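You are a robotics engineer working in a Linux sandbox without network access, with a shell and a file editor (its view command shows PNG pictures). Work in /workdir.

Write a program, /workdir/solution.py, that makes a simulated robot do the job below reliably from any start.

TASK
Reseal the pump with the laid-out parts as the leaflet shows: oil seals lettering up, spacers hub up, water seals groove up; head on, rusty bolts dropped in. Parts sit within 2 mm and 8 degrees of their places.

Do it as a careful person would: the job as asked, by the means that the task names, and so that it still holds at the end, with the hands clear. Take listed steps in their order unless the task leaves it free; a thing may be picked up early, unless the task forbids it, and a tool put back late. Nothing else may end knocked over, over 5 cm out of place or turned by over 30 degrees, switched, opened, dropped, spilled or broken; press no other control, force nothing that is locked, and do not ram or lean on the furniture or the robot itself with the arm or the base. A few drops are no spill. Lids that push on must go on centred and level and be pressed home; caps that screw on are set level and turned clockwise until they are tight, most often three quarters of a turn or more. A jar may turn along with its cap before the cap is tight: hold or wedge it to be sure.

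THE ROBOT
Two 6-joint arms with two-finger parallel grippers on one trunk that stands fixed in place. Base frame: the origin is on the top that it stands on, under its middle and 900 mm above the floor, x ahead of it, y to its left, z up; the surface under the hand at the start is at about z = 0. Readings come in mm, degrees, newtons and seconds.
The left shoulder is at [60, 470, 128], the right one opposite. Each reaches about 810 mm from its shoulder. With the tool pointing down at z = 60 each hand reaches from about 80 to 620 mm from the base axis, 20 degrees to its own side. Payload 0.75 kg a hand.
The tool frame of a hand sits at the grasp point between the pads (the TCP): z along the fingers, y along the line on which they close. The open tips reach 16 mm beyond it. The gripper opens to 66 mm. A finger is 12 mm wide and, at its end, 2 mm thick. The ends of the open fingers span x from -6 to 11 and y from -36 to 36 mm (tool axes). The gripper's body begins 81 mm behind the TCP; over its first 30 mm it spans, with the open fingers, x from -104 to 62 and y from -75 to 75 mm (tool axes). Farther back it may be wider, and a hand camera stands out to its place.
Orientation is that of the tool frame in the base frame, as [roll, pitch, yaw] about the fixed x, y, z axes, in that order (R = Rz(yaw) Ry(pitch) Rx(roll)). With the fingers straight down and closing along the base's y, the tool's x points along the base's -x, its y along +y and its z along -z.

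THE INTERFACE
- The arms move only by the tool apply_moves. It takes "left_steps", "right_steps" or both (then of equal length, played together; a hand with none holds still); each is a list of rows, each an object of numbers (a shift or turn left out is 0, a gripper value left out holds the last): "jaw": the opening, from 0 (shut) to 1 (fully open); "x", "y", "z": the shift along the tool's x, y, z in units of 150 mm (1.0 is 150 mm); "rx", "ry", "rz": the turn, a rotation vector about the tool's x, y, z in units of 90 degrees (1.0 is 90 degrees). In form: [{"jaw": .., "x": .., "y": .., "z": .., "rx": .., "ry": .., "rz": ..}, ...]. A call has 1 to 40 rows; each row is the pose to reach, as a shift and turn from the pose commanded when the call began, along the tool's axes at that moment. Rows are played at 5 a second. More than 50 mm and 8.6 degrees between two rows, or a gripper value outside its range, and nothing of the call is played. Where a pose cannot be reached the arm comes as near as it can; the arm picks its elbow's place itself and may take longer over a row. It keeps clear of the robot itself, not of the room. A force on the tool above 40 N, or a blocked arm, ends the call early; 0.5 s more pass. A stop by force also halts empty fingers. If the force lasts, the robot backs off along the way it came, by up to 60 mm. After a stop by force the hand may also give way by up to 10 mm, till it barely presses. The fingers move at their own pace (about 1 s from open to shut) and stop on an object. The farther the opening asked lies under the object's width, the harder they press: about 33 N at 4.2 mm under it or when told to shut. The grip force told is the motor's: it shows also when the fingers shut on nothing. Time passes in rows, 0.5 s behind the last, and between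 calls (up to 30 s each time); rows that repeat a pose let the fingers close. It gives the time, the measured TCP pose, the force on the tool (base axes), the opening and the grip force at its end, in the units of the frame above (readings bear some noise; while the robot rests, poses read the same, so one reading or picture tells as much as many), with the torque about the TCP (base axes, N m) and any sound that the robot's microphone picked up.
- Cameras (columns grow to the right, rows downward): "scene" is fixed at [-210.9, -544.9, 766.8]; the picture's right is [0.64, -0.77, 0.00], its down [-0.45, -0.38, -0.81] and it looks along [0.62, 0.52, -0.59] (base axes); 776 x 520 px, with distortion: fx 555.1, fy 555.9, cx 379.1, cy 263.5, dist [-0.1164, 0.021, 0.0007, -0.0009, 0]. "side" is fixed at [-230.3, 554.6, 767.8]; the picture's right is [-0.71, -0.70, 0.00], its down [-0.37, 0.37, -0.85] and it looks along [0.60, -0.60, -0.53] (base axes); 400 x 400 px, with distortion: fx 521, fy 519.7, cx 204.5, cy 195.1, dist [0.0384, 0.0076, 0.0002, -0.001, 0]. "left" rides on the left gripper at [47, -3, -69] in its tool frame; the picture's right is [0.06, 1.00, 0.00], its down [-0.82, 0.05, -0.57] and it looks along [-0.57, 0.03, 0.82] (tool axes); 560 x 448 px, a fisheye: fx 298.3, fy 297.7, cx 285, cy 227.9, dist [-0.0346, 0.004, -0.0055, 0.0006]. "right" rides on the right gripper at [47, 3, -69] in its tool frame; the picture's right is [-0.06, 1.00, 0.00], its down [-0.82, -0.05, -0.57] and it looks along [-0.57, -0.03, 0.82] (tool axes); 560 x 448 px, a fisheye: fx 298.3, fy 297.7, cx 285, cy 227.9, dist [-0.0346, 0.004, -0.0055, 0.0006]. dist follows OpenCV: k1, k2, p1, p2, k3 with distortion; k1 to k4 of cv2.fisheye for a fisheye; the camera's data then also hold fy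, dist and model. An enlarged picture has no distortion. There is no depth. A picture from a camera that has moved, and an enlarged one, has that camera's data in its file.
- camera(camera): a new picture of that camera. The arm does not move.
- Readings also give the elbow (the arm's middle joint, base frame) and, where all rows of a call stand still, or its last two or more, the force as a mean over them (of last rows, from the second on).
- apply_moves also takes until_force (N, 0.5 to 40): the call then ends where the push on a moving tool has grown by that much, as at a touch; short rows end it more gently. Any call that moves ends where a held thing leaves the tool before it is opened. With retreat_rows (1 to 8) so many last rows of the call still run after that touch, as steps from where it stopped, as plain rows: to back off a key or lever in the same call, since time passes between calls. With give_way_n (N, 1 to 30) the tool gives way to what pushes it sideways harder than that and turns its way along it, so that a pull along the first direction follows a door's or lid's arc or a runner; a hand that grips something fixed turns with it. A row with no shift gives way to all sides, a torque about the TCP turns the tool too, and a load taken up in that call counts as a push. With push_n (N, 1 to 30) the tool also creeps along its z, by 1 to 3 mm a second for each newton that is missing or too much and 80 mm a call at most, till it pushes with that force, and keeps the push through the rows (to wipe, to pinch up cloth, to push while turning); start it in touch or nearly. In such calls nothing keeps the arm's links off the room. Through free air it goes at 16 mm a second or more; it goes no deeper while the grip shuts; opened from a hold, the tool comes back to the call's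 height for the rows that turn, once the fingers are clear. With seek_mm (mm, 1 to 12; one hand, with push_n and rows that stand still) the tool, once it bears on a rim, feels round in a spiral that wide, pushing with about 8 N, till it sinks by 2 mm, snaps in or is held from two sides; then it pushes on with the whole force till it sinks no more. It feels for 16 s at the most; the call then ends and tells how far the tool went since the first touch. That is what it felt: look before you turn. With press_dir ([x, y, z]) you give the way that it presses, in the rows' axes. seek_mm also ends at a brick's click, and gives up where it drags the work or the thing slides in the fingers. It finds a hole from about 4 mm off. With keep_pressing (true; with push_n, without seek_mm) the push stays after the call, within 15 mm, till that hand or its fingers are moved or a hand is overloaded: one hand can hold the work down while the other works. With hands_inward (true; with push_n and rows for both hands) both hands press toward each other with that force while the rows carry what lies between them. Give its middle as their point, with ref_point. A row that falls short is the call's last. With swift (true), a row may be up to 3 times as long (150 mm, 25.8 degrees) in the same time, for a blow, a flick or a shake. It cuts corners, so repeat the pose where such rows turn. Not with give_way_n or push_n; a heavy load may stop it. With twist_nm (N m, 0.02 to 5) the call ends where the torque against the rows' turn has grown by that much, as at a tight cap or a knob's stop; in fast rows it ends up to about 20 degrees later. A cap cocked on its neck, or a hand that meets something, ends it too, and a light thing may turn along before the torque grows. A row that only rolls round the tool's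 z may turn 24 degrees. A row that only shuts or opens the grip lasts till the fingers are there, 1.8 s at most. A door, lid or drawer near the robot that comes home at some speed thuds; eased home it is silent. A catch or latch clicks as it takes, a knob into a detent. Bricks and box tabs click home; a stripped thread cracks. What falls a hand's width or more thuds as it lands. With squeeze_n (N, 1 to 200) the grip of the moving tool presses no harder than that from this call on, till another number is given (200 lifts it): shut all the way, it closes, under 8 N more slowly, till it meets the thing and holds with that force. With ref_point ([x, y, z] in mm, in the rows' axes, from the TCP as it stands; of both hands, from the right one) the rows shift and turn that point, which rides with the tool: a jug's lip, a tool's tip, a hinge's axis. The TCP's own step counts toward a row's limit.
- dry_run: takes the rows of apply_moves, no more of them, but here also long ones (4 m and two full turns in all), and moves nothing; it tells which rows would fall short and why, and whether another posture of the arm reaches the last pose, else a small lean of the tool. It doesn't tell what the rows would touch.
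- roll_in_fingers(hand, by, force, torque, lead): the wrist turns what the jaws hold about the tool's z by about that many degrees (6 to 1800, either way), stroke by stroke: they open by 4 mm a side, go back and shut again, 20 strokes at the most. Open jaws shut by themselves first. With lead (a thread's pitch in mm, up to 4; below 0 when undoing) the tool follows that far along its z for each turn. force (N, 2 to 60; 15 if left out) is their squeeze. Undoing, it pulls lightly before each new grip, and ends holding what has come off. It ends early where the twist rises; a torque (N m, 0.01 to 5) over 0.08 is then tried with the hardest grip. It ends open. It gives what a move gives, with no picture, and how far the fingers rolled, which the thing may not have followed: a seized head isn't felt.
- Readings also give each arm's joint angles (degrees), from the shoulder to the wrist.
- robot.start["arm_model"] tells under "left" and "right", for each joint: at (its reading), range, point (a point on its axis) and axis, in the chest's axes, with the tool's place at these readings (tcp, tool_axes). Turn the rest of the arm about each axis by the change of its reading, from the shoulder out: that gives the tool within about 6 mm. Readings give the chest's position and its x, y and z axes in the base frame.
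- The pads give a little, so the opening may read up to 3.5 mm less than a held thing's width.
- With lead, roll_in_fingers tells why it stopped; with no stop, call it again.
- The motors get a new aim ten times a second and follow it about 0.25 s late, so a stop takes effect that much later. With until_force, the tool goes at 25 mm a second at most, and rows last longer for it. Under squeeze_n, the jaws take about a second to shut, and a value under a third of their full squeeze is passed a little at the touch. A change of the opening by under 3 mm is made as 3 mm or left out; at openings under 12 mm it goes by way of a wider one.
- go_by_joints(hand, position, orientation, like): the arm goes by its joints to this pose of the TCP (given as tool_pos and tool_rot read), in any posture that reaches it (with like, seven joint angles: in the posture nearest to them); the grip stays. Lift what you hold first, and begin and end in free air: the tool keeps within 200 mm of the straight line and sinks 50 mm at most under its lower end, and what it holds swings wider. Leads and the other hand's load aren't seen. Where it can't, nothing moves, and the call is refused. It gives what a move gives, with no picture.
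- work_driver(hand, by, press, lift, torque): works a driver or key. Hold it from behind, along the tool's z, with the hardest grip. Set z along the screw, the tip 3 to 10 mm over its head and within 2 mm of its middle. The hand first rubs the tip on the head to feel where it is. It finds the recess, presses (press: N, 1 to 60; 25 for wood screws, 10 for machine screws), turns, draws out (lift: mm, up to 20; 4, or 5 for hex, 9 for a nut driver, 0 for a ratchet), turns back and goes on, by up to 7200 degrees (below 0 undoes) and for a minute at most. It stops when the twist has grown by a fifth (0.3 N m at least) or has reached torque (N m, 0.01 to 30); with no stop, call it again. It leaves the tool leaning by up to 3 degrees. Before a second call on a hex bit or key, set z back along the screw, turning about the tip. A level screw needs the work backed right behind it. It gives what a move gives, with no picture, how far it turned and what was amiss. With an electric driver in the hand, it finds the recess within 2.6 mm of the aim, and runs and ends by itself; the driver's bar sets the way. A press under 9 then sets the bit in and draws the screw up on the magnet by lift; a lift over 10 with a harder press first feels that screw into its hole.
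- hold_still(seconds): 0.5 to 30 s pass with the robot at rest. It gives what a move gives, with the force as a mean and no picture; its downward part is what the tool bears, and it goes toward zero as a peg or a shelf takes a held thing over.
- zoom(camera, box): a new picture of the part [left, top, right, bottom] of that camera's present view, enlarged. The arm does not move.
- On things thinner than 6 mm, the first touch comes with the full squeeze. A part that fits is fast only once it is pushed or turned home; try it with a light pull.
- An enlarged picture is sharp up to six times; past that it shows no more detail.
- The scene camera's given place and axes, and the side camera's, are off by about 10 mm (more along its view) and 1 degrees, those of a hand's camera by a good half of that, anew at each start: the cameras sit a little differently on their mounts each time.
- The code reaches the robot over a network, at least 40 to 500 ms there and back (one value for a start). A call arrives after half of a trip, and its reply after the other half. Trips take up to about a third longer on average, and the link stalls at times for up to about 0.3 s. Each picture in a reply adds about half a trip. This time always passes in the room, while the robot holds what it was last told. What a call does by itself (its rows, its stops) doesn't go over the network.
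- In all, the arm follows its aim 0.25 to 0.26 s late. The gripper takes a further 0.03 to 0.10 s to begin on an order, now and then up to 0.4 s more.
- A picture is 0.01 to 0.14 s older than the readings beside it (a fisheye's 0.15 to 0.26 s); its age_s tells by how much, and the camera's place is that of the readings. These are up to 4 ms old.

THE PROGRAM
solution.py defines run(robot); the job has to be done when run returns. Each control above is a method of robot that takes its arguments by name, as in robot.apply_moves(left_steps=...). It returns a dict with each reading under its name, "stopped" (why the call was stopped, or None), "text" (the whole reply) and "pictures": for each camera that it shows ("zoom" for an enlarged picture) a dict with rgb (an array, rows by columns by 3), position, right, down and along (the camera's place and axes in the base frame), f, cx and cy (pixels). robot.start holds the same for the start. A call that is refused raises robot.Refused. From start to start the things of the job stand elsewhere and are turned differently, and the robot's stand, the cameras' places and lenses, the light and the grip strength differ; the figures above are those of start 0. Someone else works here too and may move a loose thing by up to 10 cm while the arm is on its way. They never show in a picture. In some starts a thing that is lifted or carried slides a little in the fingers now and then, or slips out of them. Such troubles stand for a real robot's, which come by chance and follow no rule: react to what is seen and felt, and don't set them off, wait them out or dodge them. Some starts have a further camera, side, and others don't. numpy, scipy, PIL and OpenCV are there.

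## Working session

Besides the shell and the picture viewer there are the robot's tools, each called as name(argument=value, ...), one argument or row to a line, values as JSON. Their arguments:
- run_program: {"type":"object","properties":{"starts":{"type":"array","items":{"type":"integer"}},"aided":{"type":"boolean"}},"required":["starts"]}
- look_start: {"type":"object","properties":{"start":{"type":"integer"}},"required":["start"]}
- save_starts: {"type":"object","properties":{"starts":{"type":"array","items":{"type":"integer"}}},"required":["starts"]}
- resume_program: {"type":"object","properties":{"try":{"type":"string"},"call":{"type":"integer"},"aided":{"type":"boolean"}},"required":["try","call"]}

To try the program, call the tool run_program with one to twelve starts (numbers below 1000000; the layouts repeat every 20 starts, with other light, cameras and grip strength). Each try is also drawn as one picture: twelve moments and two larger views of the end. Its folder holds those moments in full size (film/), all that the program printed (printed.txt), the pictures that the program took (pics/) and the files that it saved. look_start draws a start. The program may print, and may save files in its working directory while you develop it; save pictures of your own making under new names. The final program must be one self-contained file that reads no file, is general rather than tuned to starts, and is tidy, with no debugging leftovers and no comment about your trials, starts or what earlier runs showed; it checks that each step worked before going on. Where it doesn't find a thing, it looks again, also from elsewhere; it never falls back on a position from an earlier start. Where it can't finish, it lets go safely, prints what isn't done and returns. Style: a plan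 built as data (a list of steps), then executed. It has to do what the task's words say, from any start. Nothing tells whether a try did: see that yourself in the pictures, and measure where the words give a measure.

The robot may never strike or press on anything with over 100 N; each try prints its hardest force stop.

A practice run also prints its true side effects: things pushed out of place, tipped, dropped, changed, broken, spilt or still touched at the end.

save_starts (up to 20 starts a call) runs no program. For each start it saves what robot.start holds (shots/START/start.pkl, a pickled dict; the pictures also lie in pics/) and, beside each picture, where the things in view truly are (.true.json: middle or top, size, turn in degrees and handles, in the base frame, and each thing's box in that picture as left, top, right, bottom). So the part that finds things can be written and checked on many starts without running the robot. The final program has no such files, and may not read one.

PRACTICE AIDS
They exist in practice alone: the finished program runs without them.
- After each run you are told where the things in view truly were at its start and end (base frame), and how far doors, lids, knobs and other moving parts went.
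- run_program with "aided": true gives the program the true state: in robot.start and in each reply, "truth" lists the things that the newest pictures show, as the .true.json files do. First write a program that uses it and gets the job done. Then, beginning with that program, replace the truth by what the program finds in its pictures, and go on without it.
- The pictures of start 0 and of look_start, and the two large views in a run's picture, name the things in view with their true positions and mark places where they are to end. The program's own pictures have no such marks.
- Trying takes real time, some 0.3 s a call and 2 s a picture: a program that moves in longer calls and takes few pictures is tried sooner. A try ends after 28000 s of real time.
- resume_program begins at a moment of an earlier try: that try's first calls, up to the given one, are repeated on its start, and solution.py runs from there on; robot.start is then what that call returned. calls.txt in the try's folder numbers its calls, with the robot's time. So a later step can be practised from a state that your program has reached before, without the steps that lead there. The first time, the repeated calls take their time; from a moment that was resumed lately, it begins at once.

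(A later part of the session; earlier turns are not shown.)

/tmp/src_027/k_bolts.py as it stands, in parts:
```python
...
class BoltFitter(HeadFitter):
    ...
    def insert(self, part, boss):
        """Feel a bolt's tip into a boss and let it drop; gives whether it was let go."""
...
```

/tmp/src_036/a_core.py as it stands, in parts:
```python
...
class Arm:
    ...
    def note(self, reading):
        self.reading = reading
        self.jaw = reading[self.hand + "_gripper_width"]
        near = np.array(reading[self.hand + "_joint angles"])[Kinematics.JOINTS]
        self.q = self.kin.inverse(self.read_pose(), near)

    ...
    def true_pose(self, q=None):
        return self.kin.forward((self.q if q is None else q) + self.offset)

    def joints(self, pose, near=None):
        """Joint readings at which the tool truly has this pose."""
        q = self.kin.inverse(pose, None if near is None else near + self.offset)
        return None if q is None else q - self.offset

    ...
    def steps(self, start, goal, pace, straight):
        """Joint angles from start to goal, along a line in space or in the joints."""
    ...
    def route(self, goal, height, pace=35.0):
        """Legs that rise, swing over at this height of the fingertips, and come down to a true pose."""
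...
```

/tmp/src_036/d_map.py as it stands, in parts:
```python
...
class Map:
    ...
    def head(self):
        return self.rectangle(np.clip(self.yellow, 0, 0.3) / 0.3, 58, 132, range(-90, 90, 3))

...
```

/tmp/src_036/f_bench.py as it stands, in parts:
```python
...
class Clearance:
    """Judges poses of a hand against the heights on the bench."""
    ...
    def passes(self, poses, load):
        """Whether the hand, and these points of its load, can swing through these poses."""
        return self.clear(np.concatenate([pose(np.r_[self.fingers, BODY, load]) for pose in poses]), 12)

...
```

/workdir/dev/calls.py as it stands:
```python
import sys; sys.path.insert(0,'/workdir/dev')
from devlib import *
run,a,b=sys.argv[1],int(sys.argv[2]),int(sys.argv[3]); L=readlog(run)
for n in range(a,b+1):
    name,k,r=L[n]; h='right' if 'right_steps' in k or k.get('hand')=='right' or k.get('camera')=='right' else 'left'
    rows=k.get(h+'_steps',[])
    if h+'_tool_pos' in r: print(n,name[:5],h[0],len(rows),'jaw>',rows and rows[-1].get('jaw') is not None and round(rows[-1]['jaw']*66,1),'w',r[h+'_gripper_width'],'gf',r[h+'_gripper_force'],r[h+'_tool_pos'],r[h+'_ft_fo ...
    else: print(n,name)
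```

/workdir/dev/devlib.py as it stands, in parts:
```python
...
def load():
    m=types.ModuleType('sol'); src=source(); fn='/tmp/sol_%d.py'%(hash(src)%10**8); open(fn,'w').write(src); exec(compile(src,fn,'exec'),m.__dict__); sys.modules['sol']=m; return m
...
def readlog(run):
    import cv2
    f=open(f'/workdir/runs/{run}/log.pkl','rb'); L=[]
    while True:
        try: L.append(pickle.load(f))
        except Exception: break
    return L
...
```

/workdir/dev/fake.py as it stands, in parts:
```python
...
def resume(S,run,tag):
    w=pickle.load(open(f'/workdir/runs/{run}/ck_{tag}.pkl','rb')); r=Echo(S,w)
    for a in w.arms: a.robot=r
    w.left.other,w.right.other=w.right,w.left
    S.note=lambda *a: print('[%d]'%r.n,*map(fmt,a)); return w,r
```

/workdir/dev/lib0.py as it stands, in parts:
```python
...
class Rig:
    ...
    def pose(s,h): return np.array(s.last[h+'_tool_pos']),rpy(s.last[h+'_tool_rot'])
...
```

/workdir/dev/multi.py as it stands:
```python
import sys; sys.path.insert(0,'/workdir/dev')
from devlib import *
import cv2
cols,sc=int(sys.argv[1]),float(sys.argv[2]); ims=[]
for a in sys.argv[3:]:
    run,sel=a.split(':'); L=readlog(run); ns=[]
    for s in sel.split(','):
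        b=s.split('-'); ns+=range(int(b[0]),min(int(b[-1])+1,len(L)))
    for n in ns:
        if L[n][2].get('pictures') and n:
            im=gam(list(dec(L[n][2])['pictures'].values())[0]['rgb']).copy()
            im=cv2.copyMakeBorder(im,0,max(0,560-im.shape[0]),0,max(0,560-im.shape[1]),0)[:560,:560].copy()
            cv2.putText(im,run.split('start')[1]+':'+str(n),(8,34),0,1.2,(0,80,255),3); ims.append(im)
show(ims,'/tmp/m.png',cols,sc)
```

View /tmp/m.png

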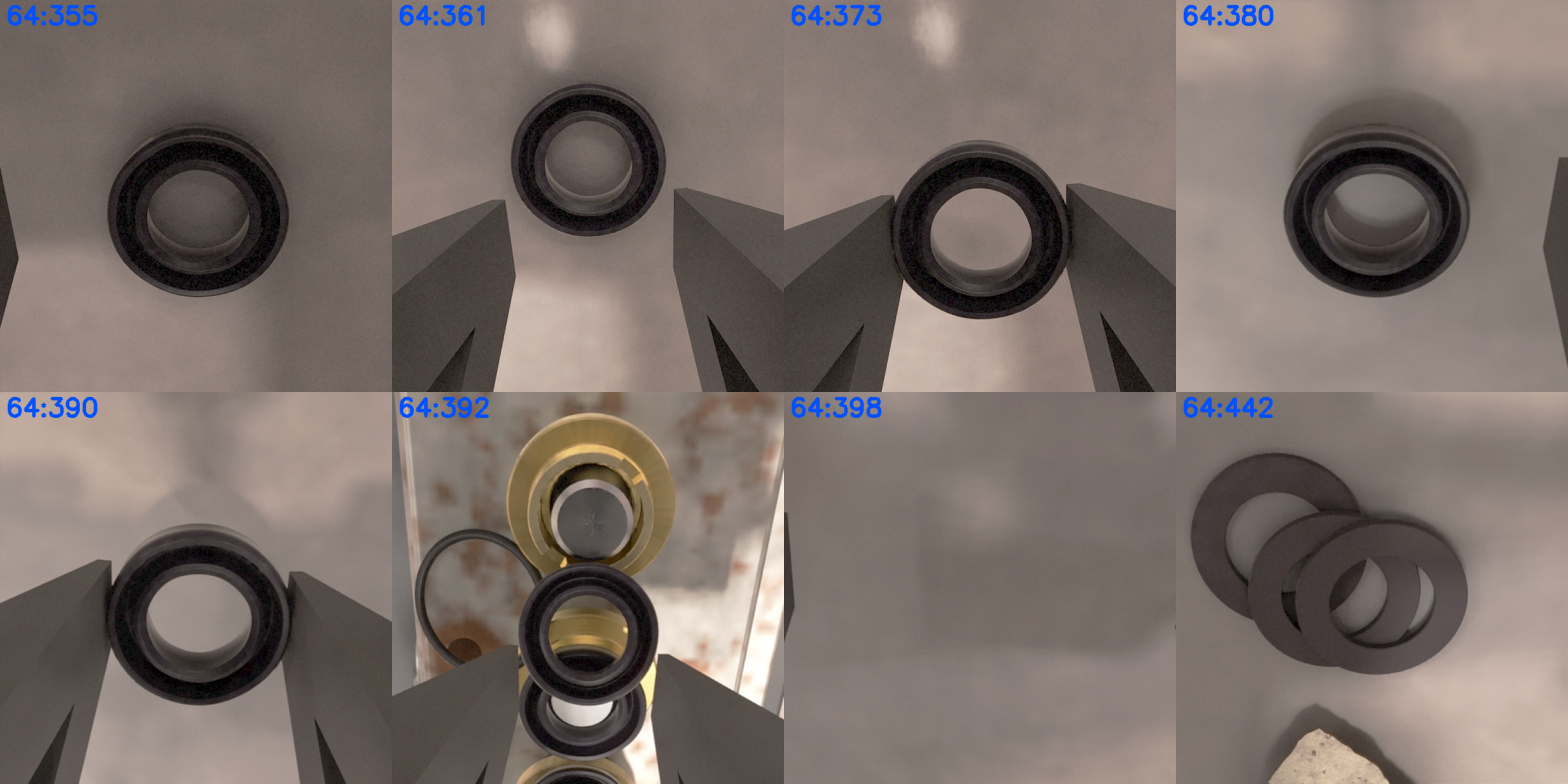

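```bash
cd /workdir; python dev/calls.py 036_start62 632 662 | cut -c1-220; python dev/multi.py 4 0.7 036_start62:438,440,443,448,633,646,648,650 && echo ok
```

```text
632 zoom
633 zoom
634 apply l 20 jaw> 44.0 w 44.0 gf 0.2 [390.8, 241.2, 163.7] [1.5, -1.1, 5.7]  []
635 apply l 6 jaw> False w 44.0 gf 0.0 [391.7, 240.5, 138.6] [-1.2, 0.1, 3.9]  []
636 apply l 4 jaw> False w 44.0 gf 0.1 [392.0, 240.4, 131.2] [-1.9, 0.4, 1.2]  []
637 apply l 2 jaw> False w 44.0 gf 0.0 [392.1, 240.6, 130.5] [0.9, -0.9, -2.1]  []
638 apply l 2 jaw> 0.0 w 25.3 gf 20.2 [392.1, 240.8, 130.7] [-0.2, -0.5, 0.4]  []
639 apply l 40 jaw> False w 25.3 gf 20.5 [392.0, 240.9, 130.6] [5.0, -7.5, 0.1]  []
640 apply l 40 jaw> False w 25.3 gf 19.9 [390.8, 240.8, 130.5] [-7.9, 5.2, 4.3]  []
641 apply l 2 jaw> False w 25.3 gf 20.0 [391.2, 240.8, 130.4] [-7.2, 5.0, 4.1]  []
642 apply l 2 jaw> False w 25.3 gf 19.8 [391.2, 240.8, 130.4] [4.9, -4.3, 1.6]  []
643 apply l 2 jaw> 38.0 w 38.2 gf 0.1 [391.5, 240.9, 130.3] [4.7, -2.9, 0.6]  []
644 apply l 5 jaw> False w 38.2 gf 0.1 [392.2, 241.2, 159.1] [1.0, -0.7, -7.4]  []
645 apply l 21 jaw> 30.0 w 30.3 gf 0.0 [327.2, 169.6, 156.1] [-0.2, -2.0, 4.6]  []
646 zoom
647 apply l 7 jaw> 30.0 w 30.3 gf 0.1 [346.1, 210.1, 154.1] [-5.1, 11.7, -0.8]  []
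648 zoom
649 apply l 8 jaw> 30.0 w 30.3 gf 0.0 [344.7, 98.8, 153.4] [0.8, -3.7, 5.1]  []
650 zoom
651 apply l 34 jaw> 30.0 w 30.3 gf 0.0 [386.5, 157.3, 152.6] [-0.9, 2.5, -0.8] stopped in row 15 (left hand): the force on the tool passed  []
652 go_by r 0 jaw> [] w 16.8 gf 0.0 [267.5, -422.3, 241.9] [-5.2, -2.2, -5.4]  []
653 go_by l 0 jaw> [] w 30.3 gf 0.0 [386.2, 157.2, 152.6] [8.5, -11.7, 3.0]  []
654 apply l 23 jaw> 30.0 w 30.4 gf 0.7 [402.0, 180.4, 140.9] [1.2, -2.0, 2.6] stopped in row 13 (left hand): the force on the tool passed  []
655 go_by r 0 jaw> [] w 16.8 gf 0.1 [267.8, -422.0, 242.3] [-2.2, -0.9, -1.5]  []
656 go_by l 0 jaw> [] w 30.3 gf 0.0 [401.8, 179.9, 141.2] [0.8, -0.6, -1.6]  []
657 apply l 15 jaw> 30.0 w 31.3 gf 1.9 [406.5, 183.5, 142.4] [-10.5, 5.6, -3.4] stopped in row 8 (left hand): the force on the tool passed i []
658 go_by r 0 jaw> [] w 16.8 gf 0.1 [267.5, -422.1, 242.5] [0.0, 1.9, -0.9]  []
659 go_by l 0 jaw> [] w 31.3 gf 1.6 [406.5, 183.4, 142.4] [15.7, -10.1, 4.1]  []
660 apply l 13 jaw> False w 31.8 gf 3.0 [403.4, 186.4, 149.1] [-15.9, 10.7, -1.6] stopped in row 4 (left hand): the force on the tool passed i []
661 go_by r 0 jaw> [] w 16.8 gf 0.1 [267.2, -422.4, 242.6] [-3.2, -0.5, -4.9]  []
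662 go_by l 0 jaw> [] w 31.8 gf 2.7 [403.7, 186.3, 149.0] [13.5, -7.9, 2.3]  []
ok
```

View /tmp/m.png

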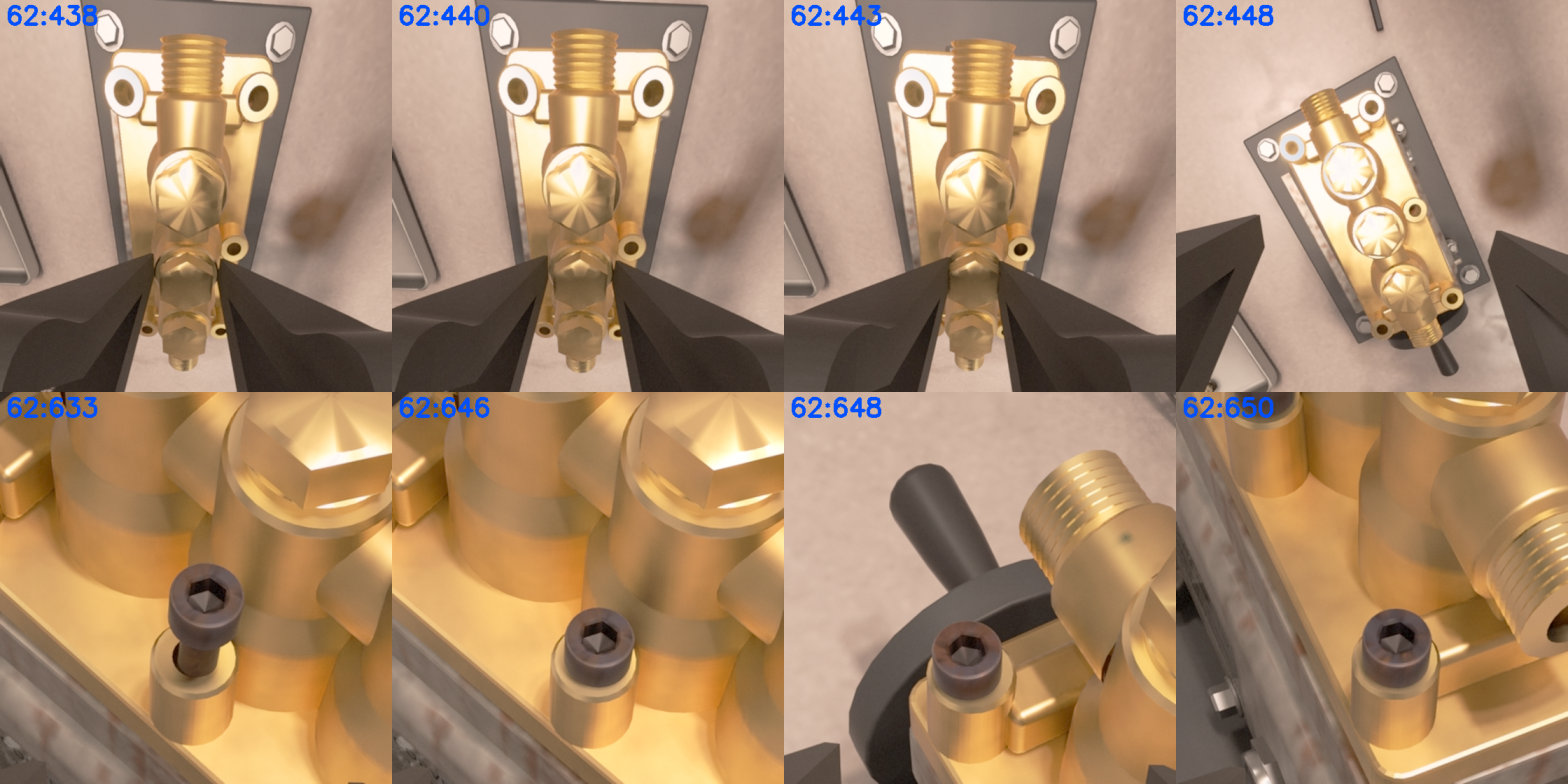

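```bash
cd /workdir; cat dev/exp11.py; cat dev/fake.py; cat dev/devlib.py | head -80
```

```text
import sys; sys.path.insert(0,'/workdir/dev')
from devlib import *
import resource, traceback
S=load()
from sol import *
note=lambda *a: S.note(*a)
CAP=58*60
RESUME=None
def run(robot):
    t0=time.time(); r=begin(S,robot); done=[]; steps=PLAN; r.deadline=t0+CAP
    if RESUME:
        w=restore(S,r,*RESUME[:2]); steps=PLAN[RESUME[2]:]
        for k in ('spacer_tops','bosses','bolt_views'): w.__dict__.setdefault(k,{})
    else: w=S.Mechanic(r)
    open('src.py','w').write(source())
    try:
        for n,step in enumerate(steps):
            if time.time()-t0>CAP: note('TIME CAP'); break
            note('=== STEP',step.name,'t %.0f real %.0f cpu %.0f'%(w.left.reading['time'],time.time()-t0,time.process_time()))
            try: w.perform(step); done.append('.')
            except Exception as e:
                note('FAILED',repr(e)); done.append('X')
                if not isinstance(e,S.Failed): note(traceback.format_exc())
                if w.pump is None or step.kind in ('head',None) or done.count('X')>1: break
                w.active.load=0; w.active.grip(40); w.active.rise(25)
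                for p in w.parts: p.hold=None
            if n==0: savecal(w.arms,'cal.pkl')
            if PLAN.index(step) in (8,9,14): checkpoint(w,r,{8:'w',9:'h',14:'b'}[PLAN.index(step)])
        w.stand_clear()
    except TimeUp: note('TIME CAP'); done.append('T')
    except Exception: note(traceback.format_exc())
    print(''.join(done),'calls',r.n,'real %.0f cpu %.0f rss %d'%(time.time()-t0,time.process_time(),resource.getrusage(0).ru_maxrss/1024))
import sys; sys.path.insert(0,'/workdir/dev')
from devlib import *
from scipy.spatial.transform import Rotation
class Echo:
    """ideal arms with an optional floor for the left fingertips"""
    Refused=KeyError
    def __init__(s,S,w): s.S,s.w,s.n,s.floor=S,w,0,None; s.cmd={a.hand:a.command for a in w.arms}; s.r=dict(w.left.reading)
    def out(s,h):
        S=s.S; a=s.w.left if h=='left' else s.w.right; q=a.kin.inverse(s.cmd[h],a.q); q=q-a.droop(q)[0]; p=a.kin.forward(q)
        if s.floor is not None: p=p.shifted(max(0,s.floor-a.true_pose(q)(S.TIP)[2])*S.UP)
        s.n+=1; s.r=dict(s.r,stopped=None,text='')
        s.r[h+'_tool_pos']=p.p; s.r[h+'_tool_rot']=Rotation.from_matrix(p.rot).as_euler('xyz',degrees=True); s.r[h+'_joint angles']=np.insert(q,2,0).tolist(); return s.r
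    def apply_moves(s,**k):
        h='left' if 'left_steps' in k else 'right'; w=k[h+'_steps'][-1]; S=s.S
        s.cmd[h]=s.cmd[h]@S.Pose(150*np.array([w[a] for a in 'xyz']),S.turn(90*np.array([w['r'+a] for a in 'xyz'])))
        if 'jaw' in w: s.r[h+'_gripper_width']=max(w['jaw']*66,getattr(s,'held',0))
        return s.out(h)
    def go_by_joints(s,hand,position,orientation,like):
        s.cmd[hand]=s.S.Pose(position,Rotation.from_euler('xyz',orientation,degrees=True).as_matrix()); return s.out(hand)
def resume(S,run,tag):
    w=pickle.load(open(f'/workdir/runs/{run}/ck_{tag}.pkl','rb')); r=Echo(S,w)
    for a in w.arms: a.robot=r
    w.left.other,w.right.other=w.right,w.left
    S.note=lambda *a: print('[%d]'%r.n,*map(fmt,a)); return w,r
import sys, pickle, time, os, glob, types, builtins, json
import numpy as np
np.set_printoptions(suppress=True,linewidth=200,precision=2)
def source(): return '\n\n'.join(open(f).read().rstrip()+'\n' for f in sorted(glob.glob('/workdir/dev/src/*.py')))
def load():
    m=types.ModuleType('sol'); src=source(); fn='/tmp/sol_%d.py'%(hash(src)%10**8); open(fn,'w').write(src); exec(compile(src,fn,'exec'),m.__dict__); sys.modules['sol']=m; return m
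class TimeUp(BaseException): pass
class Proxy:
    """logs every call to log.pkl (a stream)"""
    def __init__(s,robot):
        s._r=robot; s.start=robot.start; s.Refused=robot.Refused; s._f=open('log.pkl','wb'); s.n=0; s._dump(('start',{},robot.start)); s.out=open('out.txt','w')
    def _dump(s,e):
        import cv2
        n,k,r=e; r=dict(r)
        if r.get('pictures'): r['pictures']={c:dict(p,rgb=cv2.imencode('.png',p['rgb'],[cv2.IMWRITE_PNG_COMPRESSION,1])[1]) for c,p in r['pictures'].items()}
        pickle.dump((n,k,r),s._f); s._f.flush()
    def say(s,*a): builtins.print('[%d]'%s.n,*a,file=s.out,flush=True)
    def __getattr__(s,name):
        def f(**k):
            if time.time()>s.__dict__.get('deadline',1e99): raise TimeUp()
            t=time.time(); r=getattr(s._r,name)(**k); s.n+=1; s._dump((name,k,dict(r,real=time.time()-t)))
            if r.get('stopped'): s.say('STOPPED',r['stopped'])
            return r
        return f
def readlog(run):
    import cv2
    f=open(f'/workdir/runs/{run}/log.pkl','rb'); L=[]
    while True:
        try: L.append(pickle.load(f))
        except Exception: break
    return L
def dec(r):
    import cv2
    r=dict(r)
    if r.get('pictures'): r['pictures']={c:dict(p,rgb=cv2.imdecode(p['rgb'],1)) for c,p in r['pictures'].items()}
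    return r
class Fake:
    def __init__(s,L): s.start=dec(L[0][2]); s.Refused=Exception
def rebuild(S,run,upto=None):
    """arms and pictures of a logged run (pictures carry .n, the call number)"""
    L=readlog(run); rb=Fake(L); arms={h:S.Arm(rb,h) for h in S.HANDS}; P=[]
    for n,(name,k,r) in enumerate(L[:upto]):
        if n==0: continue
        if 'left_tool_pos' in r:
            for a in arms.values(): a.note(r)
        if name in('camera','zoom') and k['camera'] in arms:
            p=S.Picture(list(dec(r)['pictures'].values())[0],arms[k['camera']]); p.n=n; P.append(p)
    return L,arms,P
def truth(i):
    T={}
    for c in ['scene','left','right','side']:
        for th in json.load(open(f'/workdir/shots/{i%20}/pics/000_{c}.true.json'))['things']: T[(th['name'],tuple(th['centre']))]=th
    return list(T.values())
def calibrated(S,run,upto=None):
    """rebuild + calibration from the first 20 survey pictures, cached"""
    L,arms,P=rebuild(S,run,upto); f=f'/workdir/runs/{run}/cal.pkl'
    if not os.path.exists(f):
        sv=[]
        for h in S.HANDS: sv+=[p for p in P if p.arm is arms[h] and p.dist is not None][:len(S.SURVEY)]
        X=S.calibrate(list(arms.values()),sv); savecal(arms.values(),f,X)
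    loadcal(S,arms.values(),f)
    for p in P: p.locate()
    for a in arms.values():
        own=[p for p in P if p.arm is a and p.dist is not None][:len(S.SURVEY)]
        if len(own)==len(S.SURVEY): a.open_view=S.open_view(own)
    return L,arms,P
def savecal(arms,f,X=None):
    pickle.dump(dict({a.hand:(a.offset,a.mount.p,a.mount.rot,a.given_mount.p,a.given_mount.rot,a.given_bias) for a in arms},X=X),open(f,'wb'))
def loadcal(S,arms,f):
    C=pickle.load(open(f,'rb'))
    for a in arms:
        c=C[a.hand]; a.offset=c[0]; a.mount=S.Pose(c[1],c[2]); a.given_mount=S.Pose(c[3],c[4]); a.given_bias=c[5]
    return C.get('X')
def show(ims,out='/tmp/m.png',cols=2,scale=1.0):
    sys.path.insert(0,'/workdir'); from mont import mont
    mont([np.ascontiguousarray(np.clip(i[...,::-1] if i.ndim==3 else i,0,255).astype(np.uint8)) for i in ims],out,cols,scale)
def gam(im,g=0.55): return (255*(np.clip(im,0,255)/255.)**g).astype(np.uint8)
def draw(p,outs,g=0.55,im=None,col=(0,255,0),sc=1):
    import cv2
    if im is None:
```

```bash
cd /workdir; cat > /tmp/a62.py <<'E'
import sys; sys.path.insert(0,'/workdir/dev')
from devlib import *
S=load(); from sol import *
import fake
w,r=fake.resume(S,'036_start62','b')
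L=readlog('036_start62')
a=w.left
for k,v in w.bolt_views.items(): print(k,v.p,v(TIP),a.joints(v))
a.note(L[649][2]); print('q',a.q)
goal=w.bolt_views[1]
cl=Clearance(w.bench,30.3)
for height in range(30,250,20):
    legs=a.route(goal,height,35)
    sw=a.steps(legs[-3][0],legs[-2][0],12,False)
    ok=cl.passes([a.true_pose(q) for q in sw],NO_LOAD)
    print(height,ok,len(sw))
    if ok: break
for q in sw: print(q,a.true_pose(q)(TIP))
print(w.head.pose.p,w.head.hold)
rows=L[651][1]['left_steps']
for x in rows: print({k:round(v*(150 if k in 'xyz' else 90),1) for k,v in x.items()})
print(L[651][2]['left_joint angles'], L[651][2]['text'][:600])
E
python /tmp/a62.py
```

```text
0 [440.58 201.42 155.92] [432.91 189.42 148.1 ] [17.19 28.15 78.83 46.45 90.55 69.85]
1 [455.24 280.84 147.24] [441.9  275.46 139.69] [ 13.98  46.07  49.45  32.85 125.43  49.69]
2 [344.05 103.52 152.24] [350.61 116.32 144.69] [ 67.83  45.73  49.12 -44.89 118.8  -56.66]
3 [343.87 214.99 152.71] [351.64 227.39 145.65] [ 63.77  22.42  90.56 -46.64 100.62 -50.73]
4 [325.55 174.63 153.7 ] [336.6  183.3  145.53] [ 70.18  17.38  95.68 -48.78  89.33 -58.93]
q [ 67.84  46.17  48.34 -45.03 118.83 -56.99]
30 False 30
50 False 30
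70 False 30
90 False 30
110 False 30
130 False 30
150 False 30
170 False 30
190 False 30
210 False 30
230 False 30
[ 66.04  46.44  38.48 -46.71 125.92 -61.43] [357.3  121.5  187.88]
[ 64.25  46.43  38.85 -43.97 125.9  -57.59] [362.44 128.49 181.03]
[ 62.45  46.42  39.23 -41.23 125.89 -53.76] [367.15 135.43 174.48]
[ 60.66  46.4   39.61 -38.48 125.87 -49.93] [371.45 142.28 168.24]
[ 58.86  46.39  39.98 -35.74 125.86 -46.09] [375.37 149.02 162.31]
[ 57.07  46.38  40.36 -32.99 125.84 -42.26] [378.95 155.63 156.73]
[ 55.27  46.36  40.74 -30.25 125.83 -38.43] [382.2  162.09 151.49]
[ 53.48  46.35  41.12 -27.5  125.81 -34.59] [385.17 168.39 146.62]
[ 51.68  46.34  41.49 -24.76 125.8  -30.76] [387.89 174.51 142.11]
[ 49.89  46.32  41.87 -22.01 125.78 -26.93] [390.39 180.45 137.98]
[ 48.09  46.31  42.25 -19.27 125.77 -23.1 ] [392.71 186.2  134.23]
[ 46.3   46.3   42.62 -16.53 125.75 -19.26] [394.88 191.75 130.89]
[ 44.5   46.28  43.   -13.78 125.73 -15.43] [396.94 197.12 127.94]
[ 42.71  46.27  43.38 -11.04 125.72 -11.6 ] [398.91 202.3  125.4 ]
[ 40.91  46.26  43.76  -8.29 125.7   -7.76] [400.84 207.31 123.27]
[ 39.12  46.24  44.13  -5.55 125.69  -3.93] [402.76 212.15 121.55]
[ 37.32  46.23  44.51  -2.8  125.67  -0.1 ] [404.7  216.84 120.25]
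[ 35.53  46.22  44.89  -0.06 125.66   3.73] [406.69 221.4  119.36]
[ 33.73  46.2   45.26   2.69 125.64   7.57] [408.75 225.85 118.89]
[ 31.94  46.19  45.64   5.43 125.63  11.4 ] [410.92 230.2  118.84]
[ 30.14  46.18  46.02   8.17 125.61  15.23] [413.21 234.5  119.19]
[ 28.34  46.16  46.39  10.92 125.6   19.07] [415.65 238.75 119.96]
[ 26.55  46.15  46.77  13.66 125.58  22.9 ] [418.25 243.   121.13]
[ 24.75  46.14  47.15  16.41 125.57  26.73] [421.03 247.28 122.7 ]
[ 22.96  46.12  47.53  19.15 125.55  30.57] [424.   251.62 124.65]
[ 21.16  46.11  47.9   21.9  125.53  34.4 ] [427.18 256.05 127.  ]
[ 19.37  46.1   48.28  24.64 125.52  38.23] [430.55 260.62 129.71]
[ 17.57  46.08  48.66  27.39 125.5   42.06] [434.13 265.35 132.79]
[ 15.78  46.07  49.03  30.13 125.49  45.9 ] [437.92 270.28 136.23]
[ 13.98  46.06  49.41  32.87 125.47  49.73] [441.9  275.46 140.  ]
[390.32 210.18  85.17] None
{'x': 32.2, 'y': 1.7, 'z': -23.1, 'rx': -0.7, 'ry': -1.4, 'rz': -1.5, 'jaw': 40.9}
{'x': 38.9, 'y': 2.6, 'z': -29.2, 'rx': 0.2, 'ry': -0.2, 'rz': -0.5, 'jaw': 40.9}
{'x': 39.7, 'y': 4.7, 'z': -15.2, 'rx': 3.3, 'ry': -1.7, 'rz': -3.5, 'jaw': 40.9}
{'x': 41.3, 'y': 6.8, 'z': -5.0, 'rx': 5.9, 'ry': -3.4, 'rz': -6.8, 'jaw': 40.9}
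{'x': 42.7, 'y': 8.5, 'z': 4.9, 'rx': 8.6, 'ry': -5.0, 'rz': -10.1, 'jaw': 40.9}
{'x': 43.9, 'y': 10.0, 'z': 14.7, 'rx': 11.4, 'ry': -6.4, 'rz': -13.5, 'jaw': 40.9}
{'x': 45.1, 'y': 11.1, 'z': 24.2, 'rx': 14.3, 'ry': -7.7, 'rz': -16.8, 'jaw': 40.9}
{'x': 46.2, 'y': 12.1, 'z': 33.5, 'rx': 17.3, 'ry': -8.8, 'rz': -20.2, 'jaw': 40.9}
{'x': 47.3, 'y': 12.8, 'z': 42.4, 'rx': 20.3, 'ry': -9.9, 'rz': -23.5, 'jaw': 40.9}
{'x': 48.4, 'y': 13.3, 'z': 51.1, 'rx': 23.5, 'ry': -10.8, 'rz': -26.9, 'jaw': 40.9}
{'x': 49.6, 'y': 13.7, 'z': 59.4, 'rx': 26.8, 'ry': -11.5, 'rz': -30.2, 'jaw': 40.9}
{'x': 50.9, 'y': 14.0, 'z': 67.5, 'rx': 30.1, 'ry': -12.1, 'rz': -33.5, 'jaw': 40.9}
{'x': 52.3, 'y': 14.1, 'z': 75.1, 'rx': 33.5, 'ry': -12.6, 'rz': -36.9, 'jaw': 40.9}
{'x': 53.8, 'y': 14.2, 'z': 82.5, 'rx': 37.0, 'ry': -13.0, 'rz': -40.2, 'jaw': 40.9}
{'x': 55.4, 'y': 14.2, 'z': 89.5, 'rx': 40.5, 'ry': -13.2, 'rz': -43.4, 'jaw': 40.9}
{'x': 57.2, 'y': 14.1, 'z': 96.2, 'rx': 44.2, 'ry': -13.3, 'rz': -46.7, 'jaw': 40.9}
{'x': 59.2, 'y': 14.1, 'z': 102.6, 'rx': 47.8, 'ry': -13.2, 'rz': -49.9, 'jaw': 40.9}
{'x': 61.4, 'y': 14.0, 'z': 108.7, 'rx': 51.6, 'ry': -13.0, 'rz': -53.0, 'jaw': 40.9}
{'x': 63.8, 'y': 14.0, 'z': 114.5, 'rx': 55.4, 'ry': -12.7, 'rz': -56.1, 'jaw': 40.9}
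{'x': 66.5, 'y': 14.0, 'z': 120.0, 'rx': 59.3, 'ry': -12.2, 'rz': -59.1, 'jaw': 40.9}
{'x': 69.4, 'y': 14.1, 'z': 125.3, 'rx': 63.3, 'ry': -11.6, 'rz': -62.1, 'jaw': 40.9}
{'x': 72.6, 'y': 14.3, 'z': 130.3, 'rx': 67.3, 'ry': -10.8, 'rz': -64.9, 'jaw': 40.9}
{'x': 76.0, 'y': 14.5, 'z': 135.1, 'rx': 71.3, 'ry': -9.9, 'rz': -67.7, 'jaw': 40.9}
{'x': 79.8, 'y': 14.8, 'z': 139.7, 'rx': 75.5, 'ry': -8.8, 'rz': -70.3, 'jaw': 40.9}
{'x': 83.9, 'y': 15.2, 'z': 144.1, 'rx': 79.6, 'ry': -7.6, 'rz': -72.9, 'jaw': 40.9}
{'x': 88.3, 'y': 15.7, 'z': 148.4, 'rx': 83.9, 'ry': -6.2, 'rz': -75.2, 'jaw': 40.9}
{'x': 93.0, 'y': 16.3, 'z': 152.6, 'rx': 88.1, 'ry': -4.7, 'rz': -77.5, 'jaw': 40.9}
{'x': 98.1, 'y': 16.9, 'z': 156.7, 'rx': 92.5, 'ry': -3.0, 'rz': -79.6, 'jaw': 40.9}
{'x': 103.6, 'y': 17.6, 'z': 160.6, 'rx': 96.8, 'ry': -1.2, 'rz': -81.5, 'jaw': 40.9}
{'x': 109.4, 'y': 18.4, 'z': 164.6, 'rx': 101.2, 'ry': 0.8, 'rz': -83.2, 'jaw': 40.9}
{'x': 115.6, 'y': 19.3, 'z': 168.5, 'rx': 105.6, 'ry': 3.0, 'rz': -84.7, 'jaw': 40.9}
{'x': 122.2, 'y': 20.1, 'z': 172.5, 'rx': 110.1, 'ry': 5.3, 'rz': -86.0, 'jaw': 40.9}
{'x': 119.2, 'y': 20.9, 'z': 174.9, 'rx': 110.1, 'ry': 5.3, 'rz': -86.1, 'jaw': 40.9}
{'x': 119.2, 'y': 20.9, 'z': 174.9, 'rx': 110.1, 'ry': 5.3, 'rz': -86.1, 'jaw': 40.9}
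[50.4, 44.8, 0.0, 42.1, -18.4, 124.3, -23.3] time: 1530.6
left_tool_pos: [386.5, 157.3, 152.6]
left_tool_rot: [173.3, -35.0, 114.6]
left_ft_force: [-0.9, 2.5, -0.8]
left_wrist_torque: [-0.3, -0.14, -0.13]
left_gripper_width: 30.3
left_gripper_force: 0.0
left_joint angles: [50.4, 44.8, 0.0, 42.1, -18.4, 124.3, -23.3]
left_elbow: [222.0, 275.1, 299.0]
right_tool_pos: [267.7, -422.5, 242.0]
right_tool_rot: [179.9, 0.3, -164.2]
right_ft_force: [-0.5, -0.3, -0.3]
right_wrist_torque: [-0.01, 0.01, -0.02]
right_gripper_width: 16.8
right_gripper_force: 0.1
right_joint angles: [12.8, -27.8, 0.0, 113.9, 0.1, 93.7, -3.1]
right_elbow: [-24.9, -488.9
```

```bash
cd /workdir; cat /tmp/tab.py | head -40; python /tmp/tab.py | cut -c1-220; sed -n '/STEP head/,$p' runs/036_start56/out.txt | cut -c1-200 | head -70
```

```text
import sys,re,glob; sys.path.insert(0,'/workdir/dev')
import numpy as np
rows=[]
for f in sorted(glob.glob('/workdir/runs/0[23][0-9]_*/out.txt')):
    L=open(f).read().split('\n'); run=f.split('/')[-2]
    for i,l in enumerate(L):
        if 'STEP bolt' in l: break
        m=re.match(r'\[(\d+)\] took head (\w+) ([\d.]+) \[.*\] ([\d.]+) ([\d.]+)$',l)
        if not m or float(m[3])<20: continue
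        nxt=[]
        for k in L[i+1:]:
            if 'took head' in k or 'RESULT head' in k: break
            nxt.append(k)
        hop=any('lifted' in k for k in nxt); left=any('left the tool' in k for k in nxt)
        if hop:
            sd=[k for k in nxt if 'set down' in k]
            d='set down %s after %.0f s'%(sd[-1].split()[3],float(sd[-1].split()[-1])-float(m[5])) if sd else '-'
        else:
            h=[k for k in nxt if 'head in hand' in k]
            d=' '.join('%s@%.0f'%(re.search(r'hand \[(.*?)\]',k)[1].split()[2],float(k.split()[-1])-float(m[5])) for k in h[:5])
        rows.append((float(m[4]),run,m[1],m[2],'hop' if hop else 'carry',d,'LEFT' if left else ''))
for r in sorted(rows):
    if r[0]<27.5: print(*r)
print(len(rows))
19.7 033_start41 510 left carry -8.11@6 -3.17@12 -2.64@20 
19.8 033_start41 470 right hop set down 9.17 after 13 s 
20.0 036_start62 431 left carry -11.68@12 -1.39@19 -1.06@26 -2.86@34 
20.2 033_start41 490 left hop set down 8.94 after 21 s 
20.2 036_start62 410 left hop set down 5.39 after 20 s 
21.1 033_start34 353 left hop set down 6.82 after 19 s 
21.1 033_start36 403 right hop set down 0.39 after 22 s 
21.1 036_start67 366 left hop set down 4.37 after 18 s 
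21.2 036_start67 387 left carry -7.09@7 -2.59@12 -1.78@20 
21.4 033_start36 433 left carry -8.49@10 -2.25@16 -1.31@24 
21.4 036_start56 715 left carry  LEFT
21.7 036_start56 566 left carry  LEFT
22.0 033_start34 373 left carry -6.@7 1.4@12 -4.71@21 
22.0 033_start42 445 left carry -9.68@12 -1.53@18 -1.05@26 
22.1 033_start42 424 left hop set down 7.22 after 20 s 
22.2 036_start56 492 left carry  LEFT
22.2 036_start56 641 left carry  LEFT
22.4 036_start56 455 right hop set down 2.85 after 31 s 
23.3 036_start35 408 left carry -8.25@12 LEFT
23.9 036_start35 386 left hop set down 1.68 after 14 s 
24.9 033_start28 495 left hop set down 6.82 after 16 s 
24.9 033_start28 515 left carry -5.81@12 -2.27@17 0.2@23 -1.06@31 
24.9 033_start28 539 left carry -0.7@1 -1.87@9 
25.8 036_start61 400 right hop set down 1.90 after 12 s 
25.8 036_start61 437 left carry -3.09@7 -3.07@17 -1.3@25 
26.3 036_start61 418 left hop set down 1.04 after 21 s 
26.7 033_start23 478 left hop set down 5.11 after 15 s 
26.8 033_start23 498 left carry -4.81@12 -1.@18 -0.73@25 
26.8 033_start50 486 right hop set down 4.06 after 18 s 
27.0 033_start50 507 left carry -3.11@7 -3.77@17 -1.47@24 
54
[447] === STEP head on the pump t 835 real 1358 cpu 61
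[450] head [565.7  -33.65  -0.32] [ 1.2  -0.15  0.71] -99.47 0.96 13.52 [1.00 1.00 0.00 0.00 0.00 0.94 0.93]
[450] RESULT head [ 175.83 -250.68  -81.66] [  -0.03   -0.16 -100.37]
[450] hop right 38 44 -90 [ 43.64  56.71  36.14 -14.05  64.96  55.14]
[453] round tower [ 0.81 -0.38  2.51]
[455] took head right 27.50 [ 0.38 -1.08  2.26] 22.40 856.20
[456] lifted 31.05 [ 43.5   56.81  30.28 -12.98  70.88  52.25] [-13.80 -12.60 -15.80] 25.20
[457] STOPPED stopped in row 4 (right hand): the force on the tool passed its limit at 40 N (the readings are from after the stop); the commanded pose is now the measured one
[459] lifted 17.81 [ 43.49  57.33  31.25 -12.23  71.07  52.11] [10.40 10.00 -12.70] 25.20
[460] lifted 42.21 [ 43.47  57.83  25.67 -11.56  75.52  50.6 ] [-16.20 -16.20 -11.90] 25.20
[463] swung [144.88  65.42  59.17] [ 87.58  56.59  24.8  -21.34 112.16 134.08] [-0.30 -23.90 -14.80] 25.20
[464] STOPPED stopped in row 3 (right hand): the force on the tool passed its limit at 40 N (the readings are from after the stop); the commanded pose is now the measured one
[466] set down 38.55 [ 87.79  57.22  27.72 -20.44 110.54 134.78] [1.10 8.00 -15.40] 25.20 878.50
[467] STOPPED stopped in row 3 (right hand): the force on the tool passed its limit at 40 N (the readings are from after the stop); the commanded pose is now the measured one
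[469] set down 29.58 [ 87.77  57.67  28.56 -19.65 110.29 134.8 ] [0.00 3.90 -11.10] 25.20 881.60
[470] STOPPED stopped in row 3 (right hand): the force on the tool passed its limit at 40 N (the readings are from after the stop); the commanded pose is now the measured one
[472] set down 17.53 [ 87.78  57.86  30.49 -18.8  109.22 135.02] [0.80 -3.00 -14.70] 25.20 884.50
[473] STOPPED stopped in row 5 (right hand): the force on the tool passed its limit at 40 N (the readings are from after the stop); the commanded pose is now the measured one
[475] set down 2.85 [ 87.76  58.09  32.87 -18.14 107.25 135.81] [0.20 36.90 -8.60] 25.20 887.60
[476] STOPPED stopped in row 1 (right hand): the force on the tool passed its limit at 40 N (the readings are from after the stop); the commanded pose is now the measured one
[482] head [135.63  57.34  -0.82] [ 2.52  2.07 -0.5 ] -147.75 0.98 48.00 [1.00 1.00 1.00 1.00 1.00 0.95 1.00]
[482] RESULT head [-252.76 -152.97  -82.91] [   0.03   -0.14 -148.65]
[485] seat [-1.01 -0.09 -0.5 ] [-0.01  0.    0.02] 0.96 [0.79 1.00 1.00 1.00 1.00]
[487] head [134.93  58.01   0.61] [-0.7   0.67  1.43] -147.84 0.98 48.00 [1.00 1.00 1.00 1.00 1.00 0.95 0.99]
[490] round tower [-0.08 -1.06 -0.06]
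[492] took head left 25.50 [-0.5  -0.61  0.09] 22.20 923.50
[493] STOPPED stopped in row 7 (left hand): the held thing left the tool; the commanded pose is now the measured one
[501] head [385.38 205.99  82.76] [ 0.29 -8.14 -1.47] -0.13 0.50 11.60 [0.24 0.62 0.08 0.71 0.24 0.54 0.61]
[503] head [382.62 209.99  84.14] [-2.46 -4.14 -0.09] 2.32 0.41 0.09 [0.54 0.00 0.31 0.12 0.46 0.42 0.51]
[503] RESULT head [-0.85 -8.22  1.03] [-0.02  0.01 -1.03]
[507] round tower [ 0.32 -1.   -0.89]
[509] took head left 0.00 [ 1.11 -1.12 -1.11] 16.70 959.40
[512] LOST the head is not in the fingers
[554] spacers []
[554] stock [[oil seal [386.36 184.11  83.99]] [oil seal [385.94 214.2   84.17]] [water seal [386.51 183.97  97.39]] [water seal [386.06 213.72  96.72]] [water seal [385.8  243.76  96.55]] [oil seal [
[556] head [133.29  54.4   -0.12] [ 0.79 -0.1   0.91] -149.41 0.98 40.05 [1.00 1.00 1.00 1.00 1.00 0.96 0.99]
[556] RESULT head [-255.15 -155.87  -82.22] [   0.07   -0.11 -150.31]
[558] seat [-1.05 -0.04 -0.36] [-0.01  0.    0.02] 0.96 [0.79 1.00 1.00 1.00 1.00]
[560] head [133.01  54.82   0.32] [-0.27  0.41  0.43] -149.35 0.97 48.00 [1.00 1.00 1.00 1.00 1.00 0.93 0.99]
[564] round tower [ 0.74 -0.89 -0.91]
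[566] took head left 25.50 [ 0.48 -0.25 -0.89] 21.70 1079.20
[567] STOPPED stopped in row 7 (left hand): the held thing left the tool; the commanded pose is now the measured one
[575] head [384.86 205.85  82.53] [-0.19 -8.32 -1.85] 0.82 0.47 17.51 [0.24 0.71 0.25 0.40 0.36 0.49 0.56]
[577] head [382.85 212.37  84.33] [-2.2  -1.81 -0.04] -179.11 0.45 7.31 [0.47 0.38 0.00 0.40 0.34 0.32 0.78]
[577] RESULT head [-1.37 -8.35  0.79] [-0.03  0.01 -0.08]
[580] round tower [-0.04  0.86  0.41]
[582] took head left 0.00 [0.27 1.16 0.16] 15.70 1114.40
[585] LOST the head is not in the fingers
[627] spacers []
[627] stock [[oil seal [386.36 184.11  83.99]] [oil seal [385.94 214.2   84.17]] [water seal [386.51 183.97  97.39]] [water seal [386.06 213.72  96.72]] [water seal [385.8  243.76  96.55]] [oil seal [
[629] head [133.55  50.79   0.23] [1.05 0.29 1.26] -150.98 0.97 48.00 [1.00 1.00 1.00 1.00 1.00 0.92 0.99]
[629] RESULT head [-254.94 -159.48  -81.86] [   0.1    -0.   -151.88]
[631] seat [-1.13 -0.03 -0.37] [-0.01  0.    0.01] 0.96 [0.79 1.00 1.00 1.00 1.00]
[633] head [133.17  50.66   0.36] [-0.38 -0.13  0.13] -151.05 0.98 48.00 [1.00 1.00 1.00 1.00 1.00 0.94 0.99]
[639] round tower [-0.4   0.52  1.05]
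[641] took head left 25.50 [-0.26  0.09  1.03] 22.20 1237.10
[642] STOPPED stopped in row 7 (left hand): the held thing left the tool; the commanded pose is now the measured one
[651] head [386.47 206.21  84.41] [ 1.5  -7.98  0.04] 0.77 0.46 24.13 [0.17 0.41 0.31 0.79 0.50 0.48 0.48]
[653] head [382.85 212.3   84.41] [-2.11 -1.89  0.04] -179.08 0.46 1.34 [0.50 0.46 0.00 0.38 0.22 0.32 0.80]
[653] RESULT head [ 0.24 -8.01  2.68] [-0.    0.04 -0.13]
[657] round tower [-0.06  0.47  0.49]
[659] took head left 0.00 [-0.04  0.71  0.28] 11.50 1274.00
[662] LOST the head is not in the fingers
[704] spacers []
[704] stock [[oil seal [386.36 184.11  83.99]] [oil seal [385.94 214.2   84.17]] [water seal [386.51 183.97  97.39]] [water seal [386.06 213.72  96.72]] [water seal [385.8  243.76  96.55]] [oil seal [
[706] head [133.58  46.73   0.29] [1.08 0.23 1.32] -151.92 0.96 48.00 [1.00 1.00 1.00 1.00 1.00 0.89 0.99]
[706] RESULT head [-254.98 -163.54  -81.8 ] [   0.15   -0.02 -152.82]
[708] seat [-0.99 -0.17 -0.24] [-0.01  0.    0.01] 0.96 [0.79 1.00 1.00 1.00 1.00]
[710] head [133.48  46.81   0.17] [-0.1   0.07 -0.12] -151.99 0.98 48.00 [1.00 1.00 1.00 1.00 1.00 0.96 0.97]
[713] round tower [ 0.07 -0.26  0.63]
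```

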